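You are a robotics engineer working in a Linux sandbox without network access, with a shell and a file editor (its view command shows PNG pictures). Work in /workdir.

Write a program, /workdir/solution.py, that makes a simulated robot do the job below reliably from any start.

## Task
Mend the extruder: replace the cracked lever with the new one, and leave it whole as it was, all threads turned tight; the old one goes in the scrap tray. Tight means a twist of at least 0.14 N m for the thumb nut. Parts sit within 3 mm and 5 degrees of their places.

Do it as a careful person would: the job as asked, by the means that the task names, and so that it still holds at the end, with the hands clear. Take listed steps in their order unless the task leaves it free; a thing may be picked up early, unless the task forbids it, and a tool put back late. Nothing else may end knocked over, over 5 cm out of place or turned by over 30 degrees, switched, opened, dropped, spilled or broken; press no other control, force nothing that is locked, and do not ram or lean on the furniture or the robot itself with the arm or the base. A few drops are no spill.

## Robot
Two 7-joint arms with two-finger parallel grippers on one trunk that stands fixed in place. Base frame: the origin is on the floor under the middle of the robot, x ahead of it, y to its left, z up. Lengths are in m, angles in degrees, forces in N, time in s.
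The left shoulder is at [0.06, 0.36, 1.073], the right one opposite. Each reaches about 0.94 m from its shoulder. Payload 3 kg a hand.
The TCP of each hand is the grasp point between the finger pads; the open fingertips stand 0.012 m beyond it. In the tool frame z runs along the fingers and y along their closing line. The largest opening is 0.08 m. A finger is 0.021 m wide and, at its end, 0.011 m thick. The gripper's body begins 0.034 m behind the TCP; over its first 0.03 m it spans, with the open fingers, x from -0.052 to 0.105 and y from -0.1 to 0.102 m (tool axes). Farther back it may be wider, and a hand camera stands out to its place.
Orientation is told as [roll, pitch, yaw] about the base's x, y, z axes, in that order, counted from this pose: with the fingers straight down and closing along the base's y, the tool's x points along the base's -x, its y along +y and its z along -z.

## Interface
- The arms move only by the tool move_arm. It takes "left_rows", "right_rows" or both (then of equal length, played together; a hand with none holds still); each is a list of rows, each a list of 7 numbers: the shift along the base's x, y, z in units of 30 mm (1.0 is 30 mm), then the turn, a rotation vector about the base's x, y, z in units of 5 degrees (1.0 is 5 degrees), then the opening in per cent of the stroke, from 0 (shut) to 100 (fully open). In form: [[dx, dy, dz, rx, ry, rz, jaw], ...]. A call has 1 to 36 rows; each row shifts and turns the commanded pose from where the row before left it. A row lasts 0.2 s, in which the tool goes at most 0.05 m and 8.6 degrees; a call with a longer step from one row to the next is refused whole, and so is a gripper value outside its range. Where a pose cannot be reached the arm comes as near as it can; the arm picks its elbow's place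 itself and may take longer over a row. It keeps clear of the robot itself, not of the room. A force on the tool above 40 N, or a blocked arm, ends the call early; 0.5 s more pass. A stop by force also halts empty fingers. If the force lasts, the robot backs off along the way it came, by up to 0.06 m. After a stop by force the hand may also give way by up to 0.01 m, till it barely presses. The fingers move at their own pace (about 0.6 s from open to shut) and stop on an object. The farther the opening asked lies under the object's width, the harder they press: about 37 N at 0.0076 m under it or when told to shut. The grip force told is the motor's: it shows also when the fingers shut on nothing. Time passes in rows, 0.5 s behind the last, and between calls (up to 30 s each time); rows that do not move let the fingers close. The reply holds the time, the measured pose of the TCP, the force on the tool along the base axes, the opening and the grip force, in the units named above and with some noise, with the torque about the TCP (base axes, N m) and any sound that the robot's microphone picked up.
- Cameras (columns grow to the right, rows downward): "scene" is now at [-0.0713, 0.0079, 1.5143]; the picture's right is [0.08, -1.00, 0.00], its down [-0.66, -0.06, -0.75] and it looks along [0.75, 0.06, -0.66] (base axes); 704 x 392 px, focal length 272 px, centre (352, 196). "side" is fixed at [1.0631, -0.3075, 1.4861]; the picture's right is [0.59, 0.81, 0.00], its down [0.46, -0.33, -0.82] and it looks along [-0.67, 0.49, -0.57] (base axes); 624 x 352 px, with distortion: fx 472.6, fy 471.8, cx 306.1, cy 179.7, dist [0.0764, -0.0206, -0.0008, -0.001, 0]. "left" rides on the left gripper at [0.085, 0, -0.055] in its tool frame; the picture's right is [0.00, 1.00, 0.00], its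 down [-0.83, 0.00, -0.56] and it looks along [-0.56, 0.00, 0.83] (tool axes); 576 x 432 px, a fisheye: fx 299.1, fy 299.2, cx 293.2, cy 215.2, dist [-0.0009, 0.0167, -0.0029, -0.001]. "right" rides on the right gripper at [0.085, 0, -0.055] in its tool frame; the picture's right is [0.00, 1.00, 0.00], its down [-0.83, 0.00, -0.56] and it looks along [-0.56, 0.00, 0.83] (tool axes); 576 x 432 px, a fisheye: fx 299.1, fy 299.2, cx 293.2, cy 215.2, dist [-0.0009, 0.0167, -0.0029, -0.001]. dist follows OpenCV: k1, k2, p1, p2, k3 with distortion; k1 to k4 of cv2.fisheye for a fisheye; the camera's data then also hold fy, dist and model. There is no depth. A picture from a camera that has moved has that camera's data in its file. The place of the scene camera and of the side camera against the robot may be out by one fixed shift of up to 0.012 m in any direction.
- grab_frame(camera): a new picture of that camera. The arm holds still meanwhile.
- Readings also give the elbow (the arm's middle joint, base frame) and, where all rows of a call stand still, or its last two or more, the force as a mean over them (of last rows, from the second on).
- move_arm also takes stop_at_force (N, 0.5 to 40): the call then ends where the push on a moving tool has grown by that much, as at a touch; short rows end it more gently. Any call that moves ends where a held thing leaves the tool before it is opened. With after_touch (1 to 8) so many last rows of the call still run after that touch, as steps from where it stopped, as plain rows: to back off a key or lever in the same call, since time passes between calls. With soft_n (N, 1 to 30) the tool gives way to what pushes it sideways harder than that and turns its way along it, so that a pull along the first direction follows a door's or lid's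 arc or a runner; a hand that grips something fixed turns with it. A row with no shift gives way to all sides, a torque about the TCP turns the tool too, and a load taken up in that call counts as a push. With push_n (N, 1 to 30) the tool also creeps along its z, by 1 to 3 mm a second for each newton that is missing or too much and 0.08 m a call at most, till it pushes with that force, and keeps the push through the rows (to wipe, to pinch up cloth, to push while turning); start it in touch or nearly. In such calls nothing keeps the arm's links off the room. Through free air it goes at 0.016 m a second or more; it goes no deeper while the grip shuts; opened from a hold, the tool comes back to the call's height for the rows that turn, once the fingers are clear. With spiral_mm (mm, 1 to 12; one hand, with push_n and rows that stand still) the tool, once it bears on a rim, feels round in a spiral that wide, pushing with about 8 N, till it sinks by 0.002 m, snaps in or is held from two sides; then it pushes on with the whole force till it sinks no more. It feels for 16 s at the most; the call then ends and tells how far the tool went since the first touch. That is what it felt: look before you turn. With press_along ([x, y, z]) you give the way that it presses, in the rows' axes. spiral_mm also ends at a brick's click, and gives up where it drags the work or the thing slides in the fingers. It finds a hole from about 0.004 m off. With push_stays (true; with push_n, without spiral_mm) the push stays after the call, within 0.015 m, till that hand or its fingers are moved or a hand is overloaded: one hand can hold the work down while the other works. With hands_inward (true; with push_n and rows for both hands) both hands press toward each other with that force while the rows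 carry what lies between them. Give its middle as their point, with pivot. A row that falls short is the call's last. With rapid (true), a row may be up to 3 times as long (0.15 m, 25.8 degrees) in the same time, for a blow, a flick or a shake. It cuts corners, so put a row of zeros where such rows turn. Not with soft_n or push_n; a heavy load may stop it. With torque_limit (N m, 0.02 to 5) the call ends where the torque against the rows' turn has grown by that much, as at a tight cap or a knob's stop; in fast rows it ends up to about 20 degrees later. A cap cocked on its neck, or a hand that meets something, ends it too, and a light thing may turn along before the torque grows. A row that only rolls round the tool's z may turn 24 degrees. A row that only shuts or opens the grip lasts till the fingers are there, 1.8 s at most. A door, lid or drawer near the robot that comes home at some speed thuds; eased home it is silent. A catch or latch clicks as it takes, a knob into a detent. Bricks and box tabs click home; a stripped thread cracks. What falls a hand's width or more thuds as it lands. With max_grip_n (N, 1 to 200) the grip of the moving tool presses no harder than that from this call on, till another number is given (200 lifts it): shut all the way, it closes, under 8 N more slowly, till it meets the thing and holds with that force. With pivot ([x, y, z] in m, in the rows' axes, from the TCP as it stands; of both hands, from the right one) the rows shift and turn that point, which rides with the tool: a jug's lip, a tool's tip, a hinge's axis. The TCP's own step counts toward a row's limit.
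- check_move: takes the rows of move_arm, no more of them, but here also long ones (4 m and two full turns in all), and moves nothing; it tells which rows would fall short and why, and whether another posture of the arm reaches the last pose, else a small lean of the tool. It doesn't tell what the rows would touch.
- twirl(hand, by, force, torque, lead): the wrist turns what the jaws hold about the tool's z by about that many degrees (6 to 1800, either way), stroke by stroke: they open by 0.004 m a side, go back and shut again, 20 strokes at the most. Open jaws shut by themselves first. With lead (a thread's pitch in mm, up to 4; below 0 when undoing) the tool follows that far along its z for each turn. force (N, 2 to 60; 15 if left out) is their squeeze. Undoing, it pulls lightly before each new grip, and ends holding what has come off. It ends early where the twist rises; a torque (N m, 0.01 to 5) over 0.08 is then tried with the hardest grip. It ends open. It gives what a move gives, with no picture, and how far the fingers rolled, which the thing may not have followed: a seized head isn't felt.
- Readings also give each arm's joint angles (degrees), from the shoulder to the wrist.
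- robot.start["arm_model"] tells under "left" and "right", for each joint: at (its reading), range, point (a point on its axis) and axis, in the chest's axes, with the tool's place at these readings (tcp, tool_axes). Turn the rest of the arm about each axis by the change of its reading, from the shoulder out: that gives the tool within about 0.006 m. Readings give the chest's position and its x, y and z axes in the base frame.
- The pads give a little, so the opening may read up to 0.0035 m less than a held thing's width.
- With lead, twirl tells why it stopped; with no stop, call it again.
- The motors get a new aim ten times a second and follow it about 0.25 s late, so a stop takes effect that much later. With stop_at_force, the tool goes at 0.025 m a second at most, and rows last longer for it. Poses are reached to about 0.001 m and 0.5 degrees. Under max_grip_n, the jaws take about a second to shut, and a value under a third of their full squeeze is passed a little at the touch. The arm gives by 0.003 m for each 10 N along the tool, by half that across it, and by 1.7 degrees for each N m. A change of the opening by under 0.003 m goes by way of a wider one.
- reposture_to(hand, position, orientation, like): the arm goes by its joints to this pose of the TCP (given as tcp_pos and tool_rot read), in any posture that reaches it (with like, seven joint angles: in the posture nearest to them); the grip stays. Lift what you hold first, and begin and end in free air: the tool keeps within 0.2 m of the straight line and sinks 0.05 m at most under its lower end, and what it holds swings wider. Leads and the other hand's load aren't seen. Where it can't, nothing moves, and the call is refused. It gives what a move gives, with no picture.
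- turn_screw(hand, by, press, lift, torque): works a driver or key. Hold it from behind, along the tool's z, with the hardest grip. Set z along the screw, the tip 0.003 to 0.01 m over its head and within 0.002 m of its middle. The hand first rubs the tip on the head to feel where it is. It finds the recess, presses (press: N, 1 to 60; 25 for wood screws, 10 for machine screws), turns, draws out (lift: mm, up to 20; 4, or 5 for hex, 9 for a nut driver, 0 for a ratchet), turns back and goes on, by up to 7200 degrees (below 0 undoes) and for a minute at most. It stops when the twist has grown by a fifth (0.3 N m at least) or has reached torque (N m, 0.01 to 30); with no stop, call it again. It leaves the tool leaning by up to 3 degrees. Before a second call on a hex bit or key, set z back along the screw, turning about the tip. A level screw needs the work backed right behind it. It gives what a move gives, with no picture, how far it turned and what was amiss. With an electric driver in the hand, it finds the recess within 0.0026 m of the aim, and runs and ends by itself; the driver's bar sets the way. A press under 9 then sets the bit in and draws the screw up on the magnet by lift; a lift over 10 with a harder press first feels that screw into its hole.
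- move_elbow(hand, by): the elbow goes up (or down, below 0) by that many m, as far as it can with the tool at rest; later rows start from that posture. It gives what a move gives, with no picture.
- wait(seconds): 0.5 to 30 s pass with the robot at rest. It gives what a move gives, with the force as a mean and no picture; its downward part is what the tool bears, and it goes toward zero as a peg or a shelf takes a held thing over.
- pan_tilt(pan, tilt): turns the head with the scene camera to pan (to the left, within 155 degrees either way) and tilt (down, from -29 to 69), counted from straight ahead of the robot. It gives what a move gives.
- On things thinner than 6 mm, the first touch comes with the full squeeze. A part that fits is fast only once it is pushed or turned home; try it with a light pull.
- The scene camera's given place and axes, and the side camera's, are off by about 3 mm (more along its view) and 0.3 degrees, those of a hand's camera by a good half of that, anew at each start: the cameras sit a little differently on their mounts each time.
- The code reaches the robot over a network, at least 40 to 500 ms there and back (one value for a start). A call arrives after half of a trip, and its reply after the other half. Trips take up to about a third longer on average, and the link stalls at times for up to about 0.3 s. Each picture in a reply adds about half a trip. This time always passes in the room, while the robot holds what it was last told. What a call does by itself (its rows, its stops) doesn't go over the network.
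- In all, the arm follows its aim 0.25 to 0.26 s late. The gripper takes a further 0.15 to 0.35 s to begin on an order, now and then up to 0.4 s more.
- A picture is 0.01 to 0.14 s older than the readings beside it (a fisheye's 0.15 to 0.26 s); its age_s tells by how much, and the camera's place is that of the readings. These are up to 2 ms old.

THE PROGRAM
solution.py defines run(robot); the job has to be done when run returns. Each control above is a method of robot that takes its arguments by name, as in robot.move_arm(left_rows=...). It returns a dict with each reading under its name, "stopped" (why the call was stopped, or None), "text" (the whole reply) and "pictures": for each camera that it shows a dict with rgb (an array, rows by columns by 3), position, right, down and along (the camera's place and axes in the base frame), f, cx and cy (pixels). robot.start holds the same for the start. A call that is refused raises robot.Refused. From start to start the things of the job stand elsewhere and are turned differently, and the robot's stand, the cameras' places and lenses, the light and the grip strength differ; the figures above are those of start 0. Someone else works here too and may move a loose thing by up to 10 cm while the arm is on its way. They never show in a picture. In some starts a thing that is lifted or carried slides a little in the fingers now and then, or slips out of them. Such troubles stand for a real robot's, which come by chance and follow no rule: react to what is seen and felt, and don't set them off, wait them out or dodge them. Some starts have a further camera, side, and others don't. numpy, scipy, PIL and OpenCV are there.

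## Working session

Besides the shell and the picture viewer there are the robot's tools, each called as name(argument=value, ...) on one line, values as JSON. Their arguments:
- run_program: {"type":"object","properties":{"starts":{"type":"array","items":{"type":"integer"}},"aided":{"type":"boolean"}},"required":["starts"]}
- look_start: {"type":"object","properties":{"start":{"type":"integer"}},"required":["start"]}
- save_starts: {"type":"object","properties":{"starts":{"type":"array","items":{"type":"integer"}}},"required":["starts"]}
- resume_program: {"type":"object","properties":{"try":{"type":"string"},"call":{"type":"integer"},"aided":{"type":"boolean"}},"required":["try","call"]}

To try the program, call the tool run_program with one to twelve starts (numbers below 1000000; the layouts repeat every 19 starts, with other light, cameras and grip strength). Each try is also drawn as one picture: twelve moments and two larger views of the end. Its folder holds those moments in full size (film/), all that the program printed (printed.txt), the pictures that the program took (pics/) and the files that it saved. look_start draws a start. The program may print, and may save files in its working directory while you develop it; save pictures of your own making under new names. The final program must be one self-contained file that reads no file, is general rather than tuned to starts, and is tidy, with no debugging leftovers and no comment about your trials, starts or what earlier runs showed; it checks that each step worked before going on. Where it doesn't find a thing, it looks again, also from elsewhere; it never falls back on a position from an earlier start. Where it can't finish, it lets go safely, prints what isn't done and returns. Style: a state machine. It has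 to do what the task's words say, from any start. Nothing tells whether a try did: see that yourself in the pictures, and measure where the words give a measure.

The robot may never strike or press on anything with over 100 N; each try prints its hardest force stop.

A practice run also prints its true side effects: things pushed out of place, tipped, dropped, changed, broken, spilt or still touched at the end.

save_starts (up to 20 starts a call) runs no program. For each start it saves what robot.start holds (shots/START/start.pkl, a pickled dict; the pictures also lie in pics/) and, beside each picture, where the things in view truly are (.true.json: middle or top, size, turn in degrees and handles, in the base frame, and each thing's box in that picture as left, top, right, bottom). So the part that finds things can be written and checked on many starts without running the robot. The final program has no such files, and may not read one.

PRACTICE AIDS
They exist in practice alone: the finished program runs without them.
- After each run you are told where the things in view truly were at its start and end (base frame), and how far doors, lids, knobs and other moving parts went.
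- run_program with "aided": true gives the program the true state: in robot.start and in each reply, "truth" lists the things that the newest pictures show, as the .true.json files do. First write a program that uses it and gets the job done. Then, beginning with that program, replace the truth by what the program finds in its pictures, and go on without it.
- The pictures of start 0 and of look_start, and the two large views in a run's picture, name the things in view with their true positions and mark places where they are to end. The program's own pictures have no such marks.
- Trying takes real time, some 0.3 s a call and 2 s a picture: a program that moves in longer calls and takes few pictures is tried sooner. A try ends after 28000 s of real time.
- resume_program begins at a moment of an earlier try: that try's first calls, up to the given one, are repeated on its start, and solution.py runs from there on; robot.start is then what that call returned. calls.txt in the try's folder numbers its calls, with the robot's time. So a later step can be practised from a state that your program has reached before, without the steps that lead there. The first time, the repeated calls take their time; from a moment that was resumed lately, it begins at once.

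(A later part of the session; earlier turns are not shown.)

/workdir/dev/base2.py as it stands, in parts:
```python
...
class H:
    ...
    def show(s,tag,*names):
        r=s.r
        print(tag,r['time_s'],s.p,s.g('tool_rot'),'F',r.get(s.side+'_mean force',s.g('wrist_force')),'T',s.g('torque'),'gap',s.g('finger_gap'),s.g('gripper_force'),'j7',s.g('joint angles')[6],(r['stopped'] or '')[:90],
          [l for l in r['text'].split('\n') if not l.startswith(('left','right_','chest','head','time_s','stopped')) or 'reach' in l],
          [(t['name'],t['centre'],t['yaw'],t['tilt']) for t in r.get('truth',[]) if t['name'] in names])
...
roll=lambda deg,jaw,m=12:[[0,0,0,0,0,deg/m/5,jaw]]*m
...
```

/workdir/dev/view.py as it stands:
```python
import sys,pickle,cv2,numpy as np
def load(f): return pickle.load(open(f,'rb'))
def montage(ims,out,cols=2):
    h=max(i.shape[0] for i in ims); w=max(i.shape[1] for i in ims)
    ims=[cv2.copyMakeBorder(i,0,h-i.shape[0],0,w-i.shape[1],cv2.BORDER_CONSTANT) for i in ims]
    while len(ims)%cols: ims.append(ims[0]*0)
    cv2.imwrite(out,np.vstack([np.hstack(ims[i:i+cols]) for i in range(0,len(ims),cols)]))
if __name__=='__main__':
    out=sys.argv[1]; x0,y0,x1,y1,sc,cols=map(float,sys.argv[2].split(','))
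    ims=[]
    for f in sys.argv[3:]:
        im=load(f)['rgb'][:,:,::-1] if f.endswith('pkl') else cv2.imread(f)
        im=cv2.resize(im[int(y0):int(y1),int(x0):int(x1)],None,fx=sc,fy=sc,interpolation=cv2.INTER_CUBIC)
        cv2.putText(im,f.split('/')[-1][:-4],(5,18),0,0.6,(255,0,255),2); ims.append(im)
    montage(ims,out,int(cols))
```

View /workdir/v/a.png

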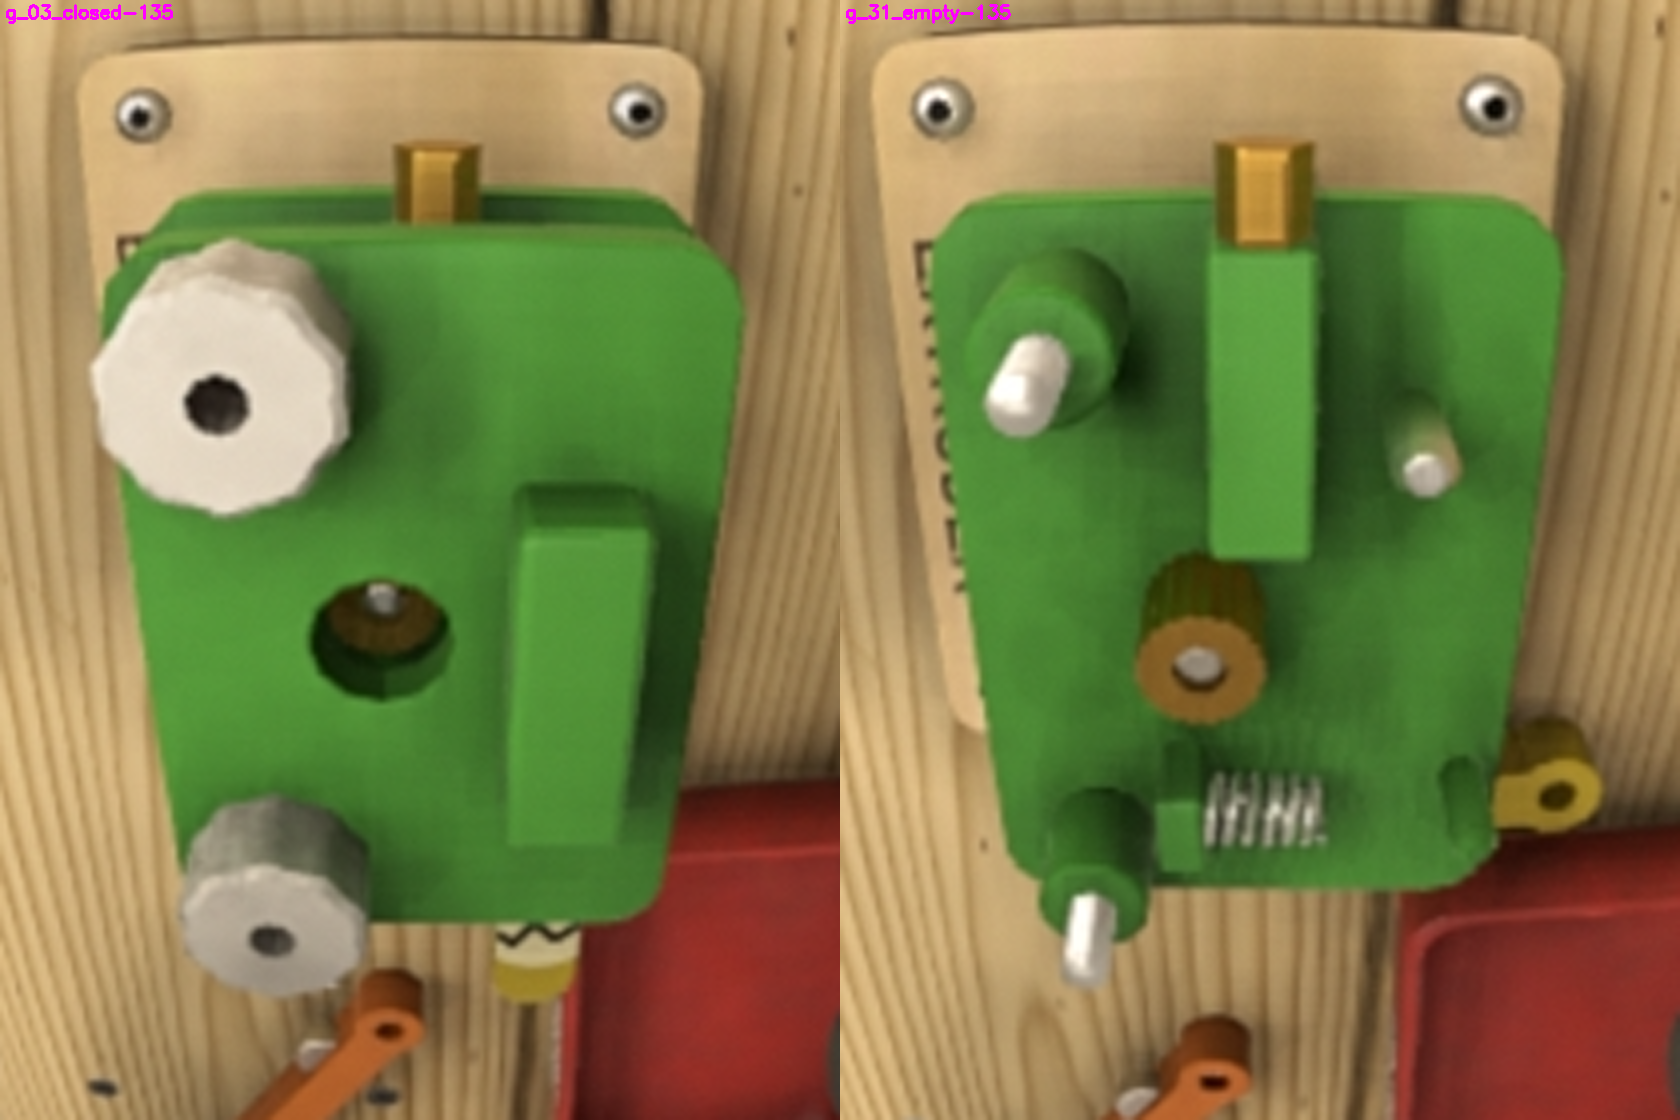

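```bash
cd /workdir; cat > dev/col.py <<'EOF'
import sys,glob,pickle,numpy as np,cv2
sys.path.insert(0,'dev')
from view import *
ims=[]
for f in sys.argv[1:]:
    p=load(f); im=cv2.GaussianBlur(p['rgb'].astype(np.float32),(0,0),0.7)
    L=np.log(im+8); a=L[...,0]-L[...,1]; b=L[...,2]-L[...,1]
    a0,b0=np.median(a[415:430,250:330]),np.median(b[415:430,250:330]); print(f,a0,b0,np.median(im[415:430,250:330],axis=(0,1)))
    a-=a0;b-=b0
    # scatter
    S=np.zeros((432,576,3),np.uint8)
    x=np.clip((a*200+220).astype(int),0,575); y=np.clip((-b*200+110).astype(int),0,431)
    S[y,x]=p['rgb'][:,:,::-1]
    for k in np.arange(-1,1.6,0.5):
        cv2.line(S,(int(k*200+220),0),(int(k*200+220),431),(90,90,90),1); cv2.line(S,(0,int(k*200+110)),(575,int(k*200+110)),(90,90,90),1)
    ims+=[p['rgb'][:,:,::-1],S]
montage(ims,'v/a.png',4)
EOF
ls runs/003_start2 runs/004_start2 runs/005_start2 runs/006_start0 | tr '\n' ' '; python3 dev/col.py runs/008_start0/g_{24,34,23,10}_*.pkl $(ls runs/003_start2/g_*.pkl | head -2)
```

```text
runs/003_start2: calls.txt film film.png g_00_high-45.pkl g_01_low-45.pkl g_02_high0.pkl g_03_low0.pkl g_04_high45.pkl g_05_low45.pkl g_06_high90.pkl g_07_low90.pkl g_08_high135.pkl g_09_low135.pkl pics printed.txt solution.py  runs/004_start2: calls.txt film film.png g_00_nut0_at.pkl g_01_nut0_tw0.pkl g_02_nut0_tw1.pkl g_03_nut0_tw2.pkl g_04_nut0_tw3.pkl g_05_nut0_lift.pkl g_06_nut0_held.pkl g_07_nut0_put.pkl g_08_nut1_at.pkl g_09_nut1_tw0.pkl g_10_nut1_lift.pkl g_11_nut1_held.pkl g_12_nut1_put.pkl g_13_nonuts.pkl pics printed.txt solution.py  runs/005_start2: calls.txt film film.png g_00_put.pkl g_01_put.pkl g_02_nonuts-45.pkl g_03_nonuts45.pkl g_04_nonuts135.pkl g_05_rib.pkl g_06_ribheld.pkl g_07_coverlift.pkl g_08_put.pkl g_09_open-45.pkl g_10_open45.pkl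 g_11_open135.pkl pics printed.txt solution.py  runs/006_start0: calls.txt film film.png g_00_nutheld.pkl g_01_put.pkl g_02_nutheld.pkl g_03_put.pkl g_04_nonuts-135.pkl g_05_nonuts-45.pkl g_06_nonuts45.pkl g_07_rib.pkl g_08_ribheld.pkl g_09_coverlift.pkl g_10_put.pkl g_11_open45.pkl g_12_opentop45.pkl g_13_open-45.pkl g_14_opentop-45.pkl g_15_open-135.pkl g_16_opentop-135.pkl g_17_open-210.pkl g_18_opentop-210.pkl pics printed.txt solution.py runs/008_start0/g_24_open-135.pkl 0.0892961 -0.16455269 [175.10709 158.38243 133.76894]
runs/008_start0/g_34_new-60.pkl 0.10001063 -0.14329576 [141.58224 130.71948 114.03275]
runs/008_start0/g_23_covertable.pkl 0.0954783 -0.253196 [149.23663 135.69604 110.95018]
runs/008_start0/g_10_nutheld.pkl 0.08791876 -0.19117641 [152.53052 138.47412 114.78575]
runs/003_start2/g_00_high-45.pkl -0.015437603 0.001095295 [150.64038 151.20297 149.82005]
runs/003_start2/g_01_low-45.pkl 0.0023899078 -0.04207182 [120.40485 120.44289 109.91423]
```

View /workdir/v/a.png

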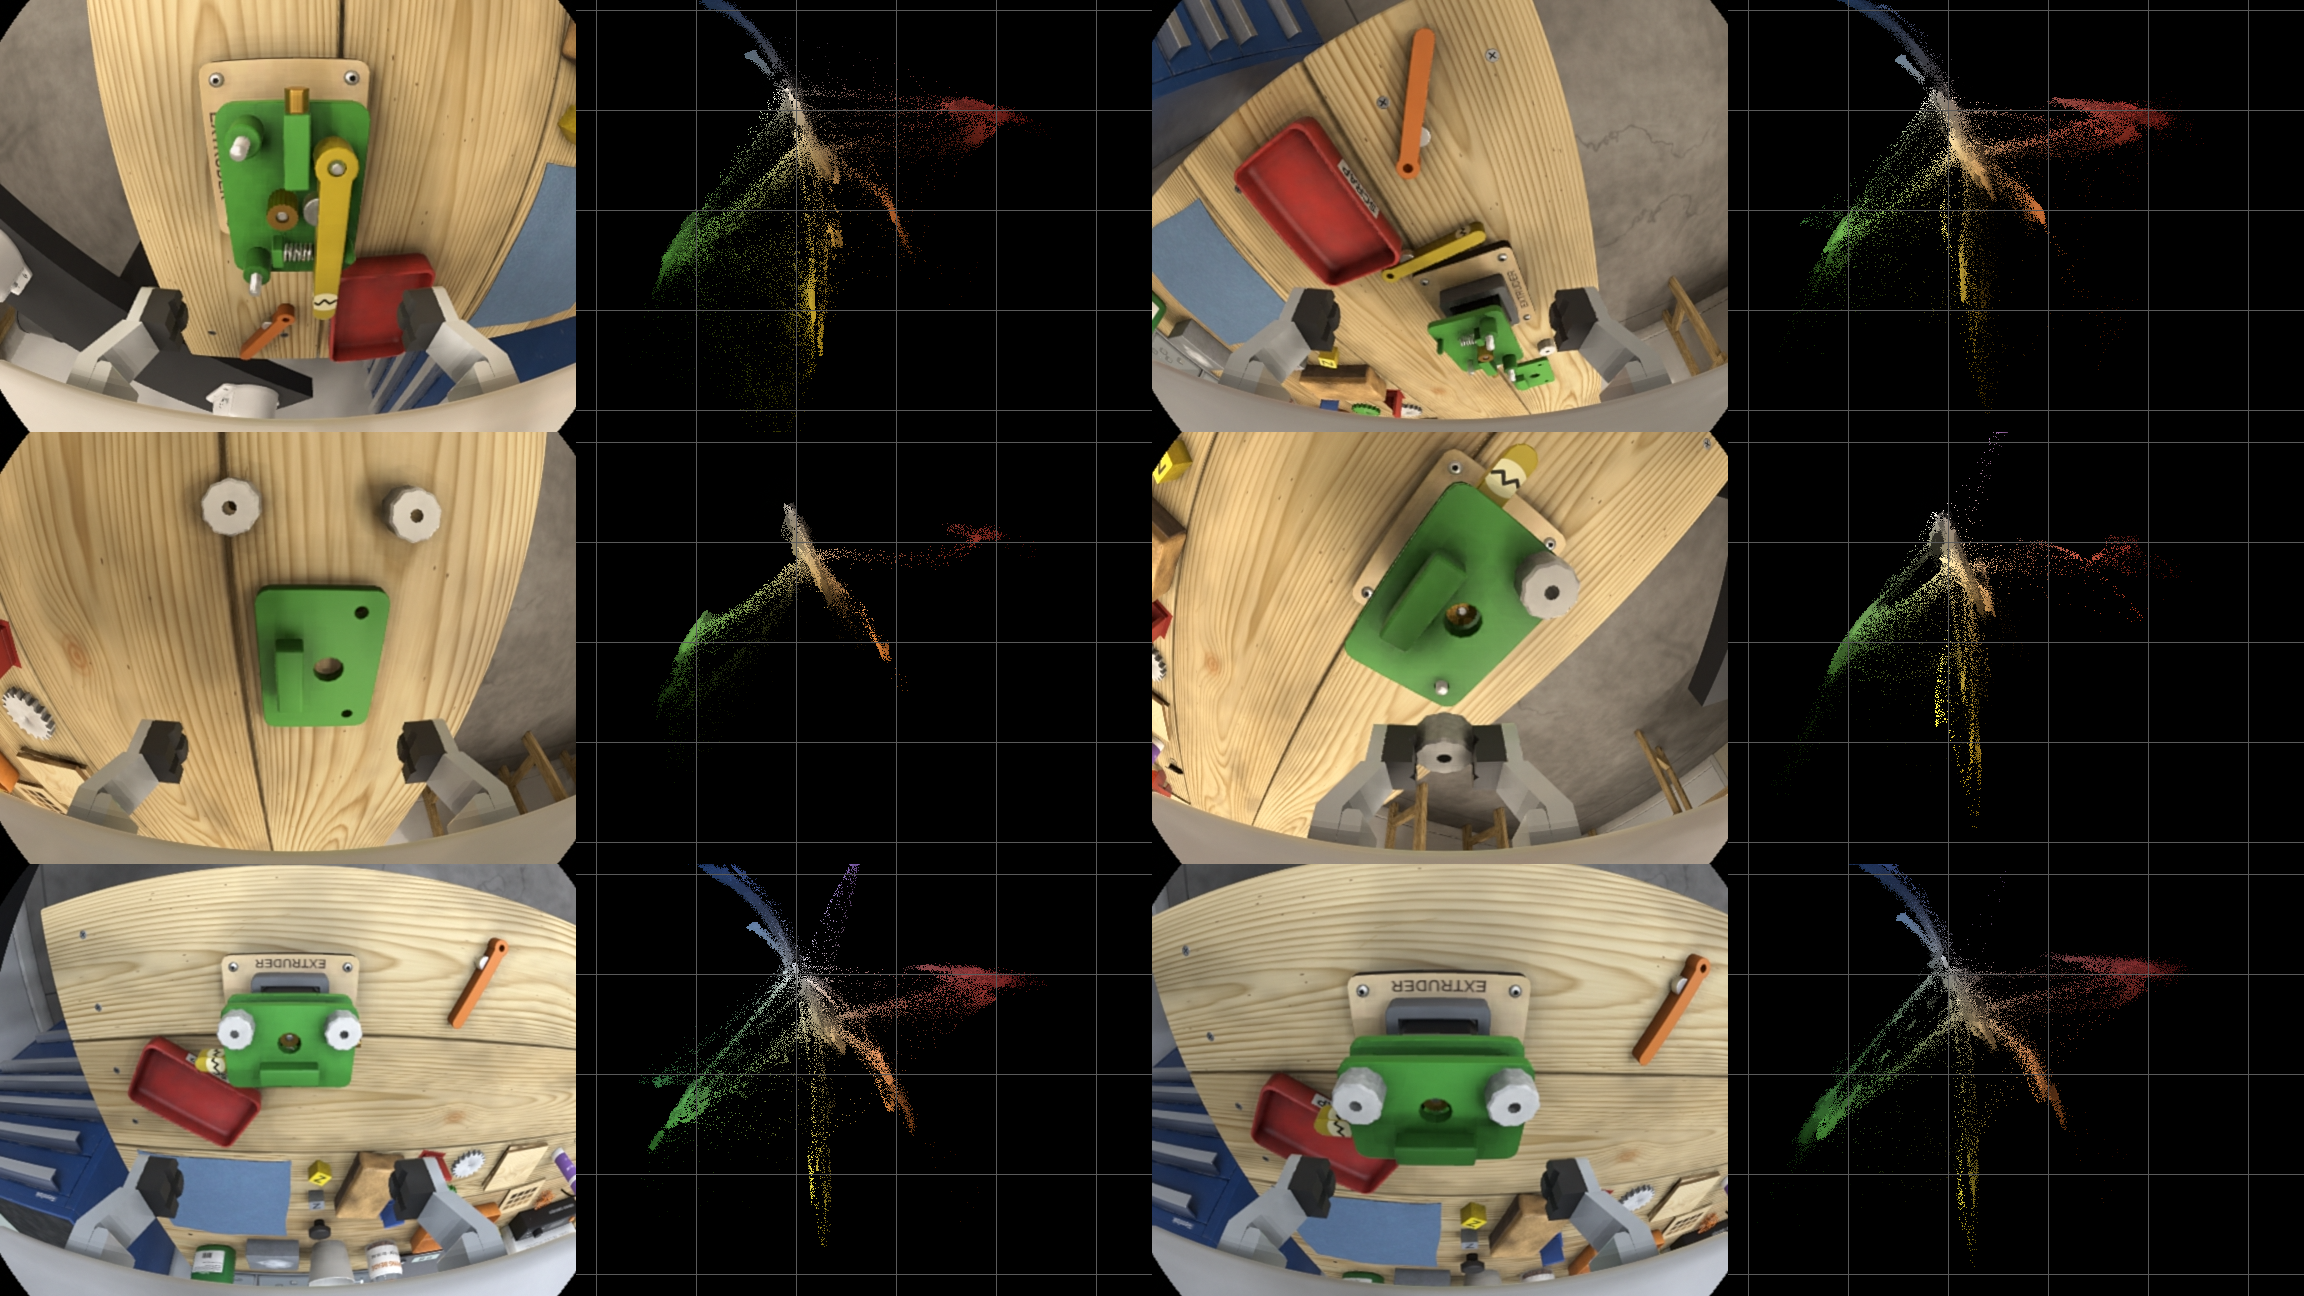

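```bash
mkdir -p /workdir/src; cd /workdir; cat > src/10_geometry.py <<'EOF'
import itertools
import math

import cv2
import numpy as np
from scipy.spatial.transform import Rotation

MM = 0.001
UP = np.array([0.0, 0.0, 1.0])
FINGERS_DOWN = np.diag([-1.0, 1.0, -1.0])


# ---------------------------------------------------------------------------
# Poses (4 x 4 matrices; lengths in m, angles in degrees)
# ---------------------------------------------------------------------------

def pose(shift=(0, 0, 0), turn=(0, 0, 0)):
    """The pose with this place and this rotation vector."""
    result = np.eye(4)
    result[:3, :3] = cv2.Rodrigues(np.radians(np.array(turn, float)))[0]
    result[:3, 3] = shift
    return result


def flat(x, y, z, yaw=0.0):
    return pose((x, y, z), (0, 0, yaw))


def inverse(frame):
    result = np.eye(4)
    result[:3, :3] = frame[:3, :3].T
    result[:3, 3] = -frame[:3, :3].T @ frame[:3, 3]
    return result


def apply(frame, points):
    return np.asarray(points, float) @ frame[:3, :3].T + frame[:3, 3]


def raised(frame, height):
    return flat(0, 0, height) @ frame


def unit(vectors):
    return vectors / np.maximum(np.linalg.norm(vectors, axis=-1, keepdims=True), 1e-12)


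def wrap(angle):
    return (angle + 180) % 360 - 180


def yaw_of(frame):
    return math.degrees(math.atan2(frame[1, 0], frame[0, 0]))


def lean_of(frame):
    return math.degrees(math.acos(np.clip(frame[2, 2], -1, 1)))


def turn_between(start, end):
    """The rotation vector, in base axes, that turns one pose into the other."""
    return Rotation.from_matrix(end[:3, :3] @ start[:3, :3].T).as_rotvec(degrees=True)


def apart(first, second):
    """The level distance between two poses."""
    return float(np.linalg.norm(first[:2, 3] - second[:2, 3]))


def ramp(value, low, high):
    return np.clip((value - low) / (high - low), 0, 1)

EOF
cat > src/20_shapes.py <<'EOF'

# ---------------------------------------------------------------------------
# Shapes: every thing is a few upright convex prisms (measures in mm)
# ---------------------------------------------------------------------------

def disc(x, y, radius, corners=24):
    angle = np.arange(corners) * 2 * np.pi / corners
    return np.stack([x + radius * np.cos(angle), y + radius * np.sin(angle)], 1)


def box(x0, x1, y0, y1, radius=0.0):
    """A rectangle with rounded corners."""
    points = []
    corners = ((x1 - radius, y1 - radius), (x0 + radius, y1 - radius),
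               (x0 + radius, y0 + radius), (x1 - radius, y0 + radius))
    for quarter, (x, y) in enumerate(corners):
        for share in np.linspace(0, 1, 6 if radius else 1):
            angle = (quarter + share) * np.pi / 2
            point = (x + radius * math.cos(angle), y + radius * math.sin(angle))
            if not points or math.dist(point, points[-1]) > 1e-6 < math.dist(point, points[0]):
                points.append(point)
    return np.array(points)


class Prism:
    """One convex piece. Only pieces with a colour are fitted to pictures."""

    def __init__(self, outline, z0, z1, colour=None, holes=()):
        self.outline, self.z0, self.z1 = outline * MM, z0 * MM, z1 * MM
        self.colour, self.holes = colour, np.array(holes, float).reshape(-1, 3) * MM
        self.sides = np.roll(self.outline, -1, 0) - self.outline
        walls = unit(np.c_[self.sides[:, 1], -self.sides[:, 0], np.zeros(len(outline))])
        self.normals = np.vstack([walls, UP, -UP])
        self.offsets = np.r_[(walls[:, :2] * self.outline).sum(1), self.z1, -self.z0]
        self.edges = self._sample_edges(walls)

    def _sample_edges(self, walls):
        """Points on the edges, each with the normals of its two faces."""
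        samples = []
        count = max(1, round((self.z1 - self.z0) / (2 * MM)))
        heights = self.z0 + (np.arange(count) + 0.5) / count * (self.z1 - self.z0)
        for index, (corner, side) in enumerate(zip(self.outline, self.sides)):
            count = max(1, round(np.linalg.norm(side) / (2 * MM)))
            for share in (np.arange(count) + 0.5) / count:
                x, y = corner + share * side
                samples.append(((x, y, self.z1), UP, walls[index]))
                samples.append(((x, y, self.z0), -UP, walls[index]))
            samples += [((*corner, z), walls[index - 1], walls[index]) for z in heights]
        return np.array(samples).transpose(1, 0, 2)

    def rims(self):
        """Points round the holes in the top face, with the ways into the holes."""
        ring = np.c_[disc(0, 0, 1, 16), np.zeros(16)]
        points = [(x, y, self.z1) + radius * ring for x, y, radius in self.holes]
        return np.reshape(points, (-1, 3)), np.tile(-ring, (len(self.holes), 1))

    def entry(self, eye, rays):
        """How far each ray goes before it enters the piece."""
        slope = rays @ self.normals.T
        slope[slope == 0] = 1e-12
        length = (self.offsets - self.normals @ eye) / slope
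        near = np.where(slope < 0, length, 0).max(1)
        far = np.where(slope > 0, length, np.inf).min(1)
        return np.where(near < far, near, np.inf)

    def distance(self, points):
        """A lower bound of each point's distance, below zero inside."""
        return (points @ self.normals.T - self.offsets).max(1)


STUDS = ((-30, -16), (30, -16))
PIVOT = (-21, 14.5)

FRAME = [
    Prism(box(-55, 55, -45, 45, 5), 0, 6),
    Prism(box(-30, 30, -26, 26), 6, 48),
    Prism(box(-40, 40, -28, 28, 6), 48, 54, "green"),
    Prism(box(-37, -10, -3, 5), 54, 66, "green"),
    Prism(box(-45, -37, -3, 5), 56, 64),
    Prism(disc(0, -4, 6), 54, 66),
    Prism(box(17, 25, -11, 8), 54, 64),
    Prism(disc(21, 22.5, 2, 8), 54, 64, "green"),
    Prism(disc(*PIVOT, 2, 8), 54, 65),
    *[Prism(disc(*stud, 5), 54, 67, "green") for stud in STUDS],
    *[Prism(disc(*stud, 2, 8), 67, 78) for stud in STUDS],
]
COVER = [
    Prism(box(-40, 40, -28, 28, 6), 0, 6, "green", [(0, -4, 7), *[(*stud, 2.75) for stud in STUDS]]),
    Prism(box(-17, 17, 10, 22), 6, 17, "green"),
]
NUT = [Prism(disc(0, 0, 10.3, 20), 0, 12, "grey", [(0, 0, 2.5)])]


def lever_shape(colour):
    return [Prism(disc(0, 0, 7), 0, 12, colour, [(0, 0, 2.75)]),
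            Prism(box(2.9, 84, -5.5, 5.5, 5.5), 0, 12, colour),
            Prism(disc(21, -5.5, 6.5), 3, 9)]


def finger_shape(gap):
    """What hides things from a hand's own camera, in the tool frame."""
    pieces = []
    for inner, outer, z0, z1 in ((-0.5, 15, -8, 13), (1, 26, -18, -8), (3, 40, -40, -18)):
        inner, outer = gap / MM / 2 + inner, gap / MM / 2 + outer
        pieces += [Prism(box(-11.5, 11.5, inner, outer), z0, z1),
                   Prism(box(-11.5, 11.5, -outer, -inner), z0, z1)]
    return pieces

EOF
cat > src/30_vision.py <<'EOF'

# ---------------------------------------------------------------------------
# Pictures
# ---------------------------------------------------------------------------

class Picture:
    """One picture with its camera and the share of each colour at each pixel."""

    def __init__(self, data, arm=None):
        self.data, self.arm = data, arm
        self.rgb = data["rgb"].astype(np.float32)
        self.told = np.eye(4)
        self.told[:3] = np.c_[data["right"], data["down"], data["along"], data["position"]]
        self.told[:3, :3] = Rotation.from_matrix(self.told[:3, :3]).as_matrix()
        self.valid = np.ones(self.rgb.shape[:2], np.float32)
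        if arm:
            self.tool, self.fingers = arm.tool, finger_shape(arm.gap)
            self.valid = self._clear_of_hand()
        self.share = self._colours()

    @property
    def camera(self):
        return self.told @ self.arm.mount if self.arm else self.told

    def _clear_of_hand(self):
        rows, columns = np.indices(self.rgb.shape[:2])
        across, down = columns - self.data["cx"], rows - self.data["cy"]
        in_lens = np.hypot(across, down) < 305
        above_body = rows < 410 - 0.00075 * across ** 2
        return (in_lens & above_body).astype(np.float32)

    def _colours(self):
        """Colours are told against that of the wooden bench."""
        level = np.log(cv2.GaussianBlur(self.rgb, (0, 0), 0.7) + 8)
        red, blue = level[..., 0] - level[..., 1], level[..., 2] - level[..., 1]
        wood = np.array([0.1, -0.27])
        if self.arm:
            wood += np.median(red[422:, 250:330]), np.median(blue[422:, 250:330])
        for width in (0.2, 0.14):
            near = (np.hypot(red - wood[0], blue - wood[1]) < width) & (level[..., 1] > 4.7) & (self.valid > 0)
            if near.mean() > 0.02:
                wood = np.array([np.median(red[near]), np.median(blue[near])])
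        red, blue = (red - wood[0]).astype(np.float32), (blue - wood[1]).astype(np.float32)
        self.chroma = red, blue
        return {
            "green": ramp(-red, 0.2, 0.36) * ramp(-blue, -0.12, 0.02),
            "orange": ramp(red, 0.14, 0.24) * ramp(-blue, 0.03, 0.15) * ramp(-red, -0.75, -0.6),
            "yellow": ramp(-blue, 0.3, 0.48) * ramp(-np.abs(red), -0.24, -0.14),
            "red": ramp(red, 0.3, 0.48) * ramp(blue, -0.1, 0.03),
            "grey": ramp(blue, 0.06, 0.16) * ramp(-np.abs(red + 0.08), -0.2, -0.12),
            "wood": ramp(-np.abs(red - 0.02), -0.18, -0.12) * ramp(-np.abs(blue + 0.06), -0.24, -0.18),
        }

    def pixels(self, rays):
        """Where rays, given in the camera's axes, fall in the picture."""
        data = self.data
        x, y, z = np.moveaxis(rays, -1, 0)
        k = data.get("dist")
        if data.get("model") == "fisheye":
            radius = np.hypot(x, y) + 1e-12
            angle = np.minimum(np.arctan2(radius, z), 1.4)
            square = angle * angle
            scale = angle * (1 + square * (k[0] + square * (k[1] + square * (k[2] + square * k[3])))) / radius
        else:
            scale = 1 / np.maximum(z, 1e-6)
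        return np.stack([data["cx"] + data["f"] * x * scale, data["cy"] + data.get("fy", data["f"]) * y * scale], -1)

    def sample(self, layer, rays):
        """A layer of the picture along a two-dimensional array of rays."""
        spots = np.clip(self.pixels(rays), -9, 9999).astype(np.float32)
        return cv2.remap(layer, spots[..., 0], spots[..., 1], cv2.INTER_LINEAR)

    def first_hits(self, rays, scene):
        """For rays in the camera's axes: the first piece that each meets, or None."""
        if self.arm:
            scene = scene + [(self.fingers, self.tool)]
        pieces, lengths = [None], [np.full(len(rays), 99.0)]
        for shape, place in scene:
            camera = inverse(place) @ self.camera
            local = rays @ camera[:3, :3].T
            pieces += shape
            lengths += [piece.entry(camera[:3, 3], local) for piece in shape]
        return pieces, np.argmin(lengths, 0)


# ---------------------------------------------------------------------------
# Fitting shapes to the edges in pictures
# ---------------------------------------------------------------------------

PIXEL = 1 / 299.0


def visible_edges(picture, shape, place, scene):
    """Outline and hole points of a shape that the picture should show.

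    Yields the piece, whether they are a hole's, the points, their rays and the
    ways across the edge, out of the piece (both in the camera's axes).
    """
    view = inverse(picture.camera) @ place
    eye = inverse(view)[:3, 3]
    groups = []
    for piece in shape:
        if piece.colour:
            points, first, second = piece.edges
            facing = [((eye - points) * face).sum(1) > 0 for face in (first, second)]
            shown = facing[0] != facing[1]
            if piece.colour == "grey":
                shown = first[:, 2] > 0.5
            groups.append((piece, False, points[shown], first[shown], second[shown]))
            if len(piece.holes) and eye[2] > piece.z1:
                points, inward = piece.rims()
                groups.append((piece, True, points, np.tile(UP, (len(points), 1)), inward))
    for piece, is_hole, points, first, second in groups:
        rays = unit(points - eye)
        across = unit(np.cross(np.cross(first, second), rays))
        on_top = (first[:, 2] > 0.5) & (eye[2] > piece.z1)
        outward = np.where(on_top[:, None], second, first + second)
        across *= np.sign((across * outward).sum(1, keepdims=True))
        rays, across = rays @ view[:3, :3].T, across @ view[:3, :3].T
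        probes = rays + np.array([-2.5, -0.7, 0.7, 3.5])[:, None, None] * PIXEL * across
        pieces, hits = picture.first_hits(probes.reshape(-1, 3), scene)
        hits = hits.reshape(4, -1)
        alike = np.array([bool(other) and other.colour == piece.colour for other in pieces])[hits]
        own = np.array([other is piece for other in pieces])[hits]
        if is_hole:
            keep = own.all(0)
        elif piece.colour == "grey":
            keep = own[:2].all(0)
        else:
            keep = own[1] & alike[0] & ~alike[2:].any(0)
        if keep.any():
            keep &= picture.sample(picture.valid, probes).min(0) > 0.99
        if keep.any():
            yield piece, is_hole, points[keep], rays[keep], across[keep]


def measure_edges(picture, shape, place, scene, reach):
    """Looks for each visible edge within `reach` pixels of where it should be.

    Gives the points that were found, for each the normal of the plane of sight
    in which it was seen, and how many points were looked for.
    """
    found, planes, wanted = [np.zeros((0, 3))], [np.zeros((0, 3))], 0
    steps = np.arange(-2 * reach - 6, 2 * reach + 7) / 2
    middle = slice(6, -6)
    for piece, is_hole, points, rays, across in visible_edges(picture, shape, place, scene):
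        line = rays[:, None] + steps[:, None] * PIXEL * across[:, None]
        colour = picture.sample(picture.rgb, line)
        slope = np.linalg.norm(np.roll(colour, 1, 1) - np.roll(colour, -1, 1), axis=2)
        share = picture.sample(picture.share[piece.colour], line)
        light = colour.sum(2) + 30

        def inside(values):
            return (values[:, 1:-11] + values[:, 2:-10] + values[:, 3:-9]) / 3

        def outside(values):
            return (values[:, 9:-3] + values[:, 10:-2] + values[:, 11:-1]) / 3

        likely = inside(share) - outside(share)
        if is_hole or piece.colour == "grey":
            darker = ramp(1 - outside(light) / inside(light), 0.05, 0.3)
            likely = np.maximum(likely, darker * (1 if is_hole else inside(share)))
        peak = (slope[:, middle] >= slope[:, 5:-7]) & (slope[:, middle] > slope[:, 7:-5])
        score = peak * likely * np.sqrt(slope[:, middle]) / (1 + (steps[middle] / (reach + 1)) ** 2)
        best, row = score.argmax(1), np.arange(len(points))
        good = (likely[row, best] > 0.4) & (slope[row, best + 6] > 8) & peak[row, best]
        before, top, after = (slope[row, best + 6 + k] for k in (-1, 0, 1))
        shift = steps[best + 6] + 0.25 * (after - before) / np.maximum(2 * top - before - after, 1e-6)
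        found.append(points[good])
        planes.append(unit(across - (shift * PIXEL)[:, None] * rays)[good])
        wanted += len(points)
    return np.vstack(found), np.vstack(planes), wanted


def misses(view, points, planes):
    """By how many pixels the points, seen under this view, miss their edges."""
    return (unit(apply(view, points)) * planes).sum(1) / PIXEL


def settle_values(residuals, values, softness):
    """Robust least squares; the values are scaled so that each has a prior of 0 +- 1."""
    for _ in range(5):
        base = residuals(values)
        slopes = np.array([(residuals(values + 1e-4 * step) - base) / 1e-4 for step in np.eye(len(values))])
        weighted = slopes * (EDGE_WEIGHT / (1 + (base / softness) ** 2))
        values = values - np.linalg.solve(weighted @ slopes.T + np.eye(len(values)), weighted @ base + values)
    return values


EDGE_WEIGHT = 0.5

EOF
cat > dev/lib.py <<'EOF'
import glob,pickle,sys,os
sys.path.insert(0,'/workdir/dev')
for f in sorted(glob.glob('/workdir/src/*.py')):
    exec(compile(open(f).read(),f,'exec'))
from view import load,montage
np.set_printoptions(precision=3,suppress=True,linewidth=170)
class FakeArm:
    def __init__(s): s.mount=np.eye(4)
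CAM_IN_TOOL=np.eye(4); CAM_IN_TOOL[:3]=np.c_[[0,1,0],[-0.8268,0,-0.5625],[-0.5625,0,0.8268],[0.085,0,-0.055]]
CAM_IN_TOOL[:3,:3]=Rotation.from_matrix(CAM_IN_TOOL[:3,:3]).as_matrix()
def pic(f,arm):
    d=load(f); T=np.eye(4); T[:3,:3]=d['R']; T[:3,3]=d['tcp']; arm.tool=T; arm.gap=d.get('gap',0.08)
    p=Picture(d,arm); p.name=os.path.basename(f)[:-4]; return p
def draw(p,items,scene,reach=3,sc=3,crop=True):
    im=cv2.resize(p.rgb[:,:,::-1].astype(np.uint8),None,fx=sc,fy=sc,interpolation=cv2.INTER_CUBIC); allp=[]
    def px(r): return (p.pixels(r)+0.5)*sc-0.5
    for shape,place in items:
        for piece,h,pts,rays,ac in visible_edges(p,shape,place,scene):
            for q in px(rays): cv2.circle(im,tuple(np.round(q*4).astype(int)),4,(255,0,0),-1,cv2.LINE_AA,2); allp.append(q)
        pts,pl,n=measure_edges(p,shape,place,scene,reach); v=inverse(p.camera)@place
        r=unit(apply(v,pts)); m=misses(v,pts,pl)
        for q,e in zip(px(r-(m*PIXEL)[:,None]*pl),m): cv2.circle(im,tuple(np.round(q*4).astype(int)),4,(255,0,255) if abs(e)<1 else (0,0,255),-1,cv2.LINE_AA,2)
    if crop and allp:
        a=np.maximum(np.min(allp,0)-15*sc,0).astype(int); b=(np.max(allp,0)+15*sc).astype(int); im=im[a[1]:b[1],a[0]:b[0]].copy()
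    cv2.putText(im,getattr(p,'name',''),(5,18),0,0.6,(255,0,255),2)
    return im
EOF
cat > dev/t1.py <<'EOF'
exec(open('dev/lib.py').read())
import time
arm=FakeArm(); P=[pic(f,arm) for f in sorted(glob.glob('runs/008_start0/g_0[0-8]*.pkl'))]
if len(sys.argv)>1:
    for p in P: p.told=p.tool@CAM_IN_TOOL
E0=flat(0.6664,0.0834,0.9,-135)
def build(v):
    mount=pose(v[:3]*0.002,v[3:6]*0.3); E=E0@flat(v[6]*0.005,v[7]*0.005,v[8]*0.005,v[9]*3)
    items=[(FRAME,E),(COVER,E@flat(v[10]*0.0005,v[11]*0.0005,0.067,v[12]*0.5))]+[(NUT,E@flat(x*MM,y*MM,0.073)) for x,y in STUDS]
    return mount,E,items
v=np.zeros(13)
for reach in (8,4,2,2):
    t=time.time()
    arm.mount,E,items=build(v); scene=items+[(lever_shape('yellow'),E@flat(PIVOT[0]*MM,PIVOT[1]*MM,0.054))]
    M=[[measure_edges(p,s,pl,scene,reach) for s,pl in items] for p in P]
    def res(v):
        m,E,items=build(v)
        return np.concatenate([misses(inverse(p.told@m)@pl,a,b) for p,mm in zip(P,M) for (s,pl),(a,b,n) in zip(items,mm)])
    t1=time.time(); v=settle_values(res,v,reach/4); r=res(v)
    print(reach,len(r),sum(n for mm in M for a,b,n in mm),'med',np.median(abs(r)),'mount mm',v[:3]*2,'deg',v[3:6]*0.3,'E',v[6:9]*5,v[9]*3,'cover',v[10:]*0.5,t1-t,time.time()-t1)
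arm.mount,E,items=build(v)
for p,mm in zip(P,M): print(p.name,[ (len(a),n,round(float(np.median(misses(inverse(p.camera)@pl,a,b))),2),round(float(np.std(misses(inverse(p.camera)@pl,a,b))),2)) for (s,pl),(a,b,n) in zip(items,mm)])
montage([draw(p,items,scene) for p in P[:6]],'v/a.png',3)
EOF
python3 dev/t1.py tool; python3 dev/t1.py
```

```text
8 2216 2294 med 0.6019908843744011 mount mm [ 0.655  1.694 -0.454] deg [ 0.208 -0.043  0.124] E [ 0.126 -0.394 -0.198] -0.22323025234852145 cover [0.08 0.18 0.1 ] 0.6674954891204834 0.3407094478607178
4 2230 2288 med 0.5364932035551705 mount mm [ 0.579  1.706 -0.413] deg [ 0.191 -0.002  0.108] E [ 0.158 -0.329 -0.097] -0.16570228826735628 cover [0.049 0.13  0.108] 0.5955002307891846 0.19219183921813965
2 2172 2286 med 0.4559019106995533 mount mm [ 0.515  1.512 -0.38 ] deg [0.115 0.031 0.103] E [ 0.206 -0.297 -0.018] -0.15956650887804316 cover [-0.004  0.104  0.148] 0.6073689460754395 0.17166376113891602
2 2151 2286 med 0.44076952108429956 mount mm [ 0.539  1.438 -0.355] deg [0.084 0.021 0.113] E [ 0.221 -0.292 -0.002] -0.16374463474978415 cover [-0.018  0.098  0.128] 0.5934879779815674 0.2025003433227539
g_00_closed70 [(27, 29, 0.93, 0.89), (108, 110, -0.22, 0.37), (55, 56, 0.06, 1.02), (48, 56, -0.05, 0.92)]
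g_01_closed0 [(56, 58, -0.03, 0.69), (72, 91, -0.07, 0.52), (52, 56, -0.16, 1.29), (43, 56, 0.16, 1.09)]
g_02_closed-70 [(42, 49, 0.71, 0.34), (79, 98, -0.17, 0.42), (50, 56, 0.28, 0.93), (51, 56, 0.17, 1.11)]
g_03_closed-135 [(28, 30, 0.57, 0.36), (111, 111, -0.2, 0.42), (49, 56, 0.36, 0.88), (56, 56, 0.01, 0.93)]
g_04_closed-200 [(48, 49, 0.29, 0.34), (83, 83, -0.1, 0.4), (53, 56, -0.17, 1.05), (53, 56, -0.07, 1.03)]
g_05_closedtiltA [(33, 33, 0.37, 0.62), (118, 119, -0.15, 0.52), (48, 56, 0.06, 1.02), (53, 56, 0.02, 0.83)]
g_06_closedtiltB [(34, 34, -0.05, 0.44), (106, 107, -0.06, 0.48), (47, 56, -0.17, 1.19), (54, 56, -0.0, 1.17)]
g_07_closedtiltC [(27, 27, 0.47, 0.42), (110, 110, -0.13, 0.5), (53, 56, 0.2, 0.89), (56, 56, -0.06, 0.71)]
g_08_closedhigh [(31, 31, 0.52, 0.49), (108, 109, 0.09, 0.51), (53, 56, -0.0, 0.92), (56, 56, -0.07, 0.85)]
8 2226 2295 med 0.5994004844946736 mount mm [ 0.749  1.872 -0.443] deg [ 0.223 -0.104  0.091] E [ 0.093 -0.434 -0.004] -0.16960455353458626 cover [0.081 0.156 0.094] 0.5883800983428955 0.11742734909057617
4 2234 2290 med 0.5034730227238299 mount mm [ 0.722  1.829 -0.398] deg [ 0.172 -0.088  0.074] E [ 0.15  -0.376  0.131] -0.14814269189679463 cover [0.032 0.112 0.101] 0.40845489501953125 0.11753678321838379
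2 2169 2285 med 0.4387618844491204 mount mm [ 0.672  1.622 -0.36 ] deg [ 0.086 -0.06   0.051] E [ 0.209 -0.344  0.193] -0.14202497934266575 cover [-0.032  0.088  0.13 ] 0.4169785976409912 0.13677144050598145
2 2159 2286 med 0.4286836734015354 mount mm [ 0.679  1.584 -0.36 ] deg [ 0.071 -0.063  0.065] E [ 0.222 -0.343  0.208] -0.1490748452861398 cover [-0.046  0.087  0.122] 0.5103864669799805 0.18665432929992676
g_00_closed70 [(25, 29, 0.83, 0.87), (108, 110, -0.2, 0.4), (55, 56, 0.02, 1.01), (48, 56, -0.06, 0.96)]
g_01_closed0 [(56, 58, -0.12, 0.59), (73, 92, -0.09, 0.47), (51, 56, -0.14, 1.15), (48, 56, 0.11, 0.99)]
g_02_closed-70 [(45, 49, 0.55, 0.35), (79, 98, -0.13, 0.53), (54, 56, 0.27, 1.02), (52, 56, 0.3, 0.87)]
g_03_closed-135 [(29, 30, 0.11, 0.4), (111, 111, -0.08, 0.44), (46, 56, 0.12, 0.94), (55, 56, 0.08, 1.04)]
g_04_closed-200 [(48, 49, 0.08, 0.37), (81, 83, -0.11, 0.35), (54, 56, -0.14, 1.01), (53, 56, -0.08, 0.97)]
g_05_closedtiltA [(33, 33, 0.31, 0.66), (118, 119, -0.02, 0.54), (47, 56, 0.11, 0.98), (53, 56, 0.05, 0.87)]
g_06_closedtiltB [(34, 34, 0.39, 0.47), (104, 106, -0.08, 0.56), (52, 56, 0.03, 1.04), (55, 56, 0.29, 0.94)]
g_07_closedtiltC [(27, 27, 0.14, 0.38), (110, 110, -0.05, 0.44), (52, 56, 0.15, 0.92), (55, 56, -0.04, 0.87)]
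g_08_closedhigh [(31, 31, 0.6, 0.51), (109, 109, 0.04, 0.53), (52, 56, 0.17, 0.78), (56, 56, -0.07, 0.75)]
```

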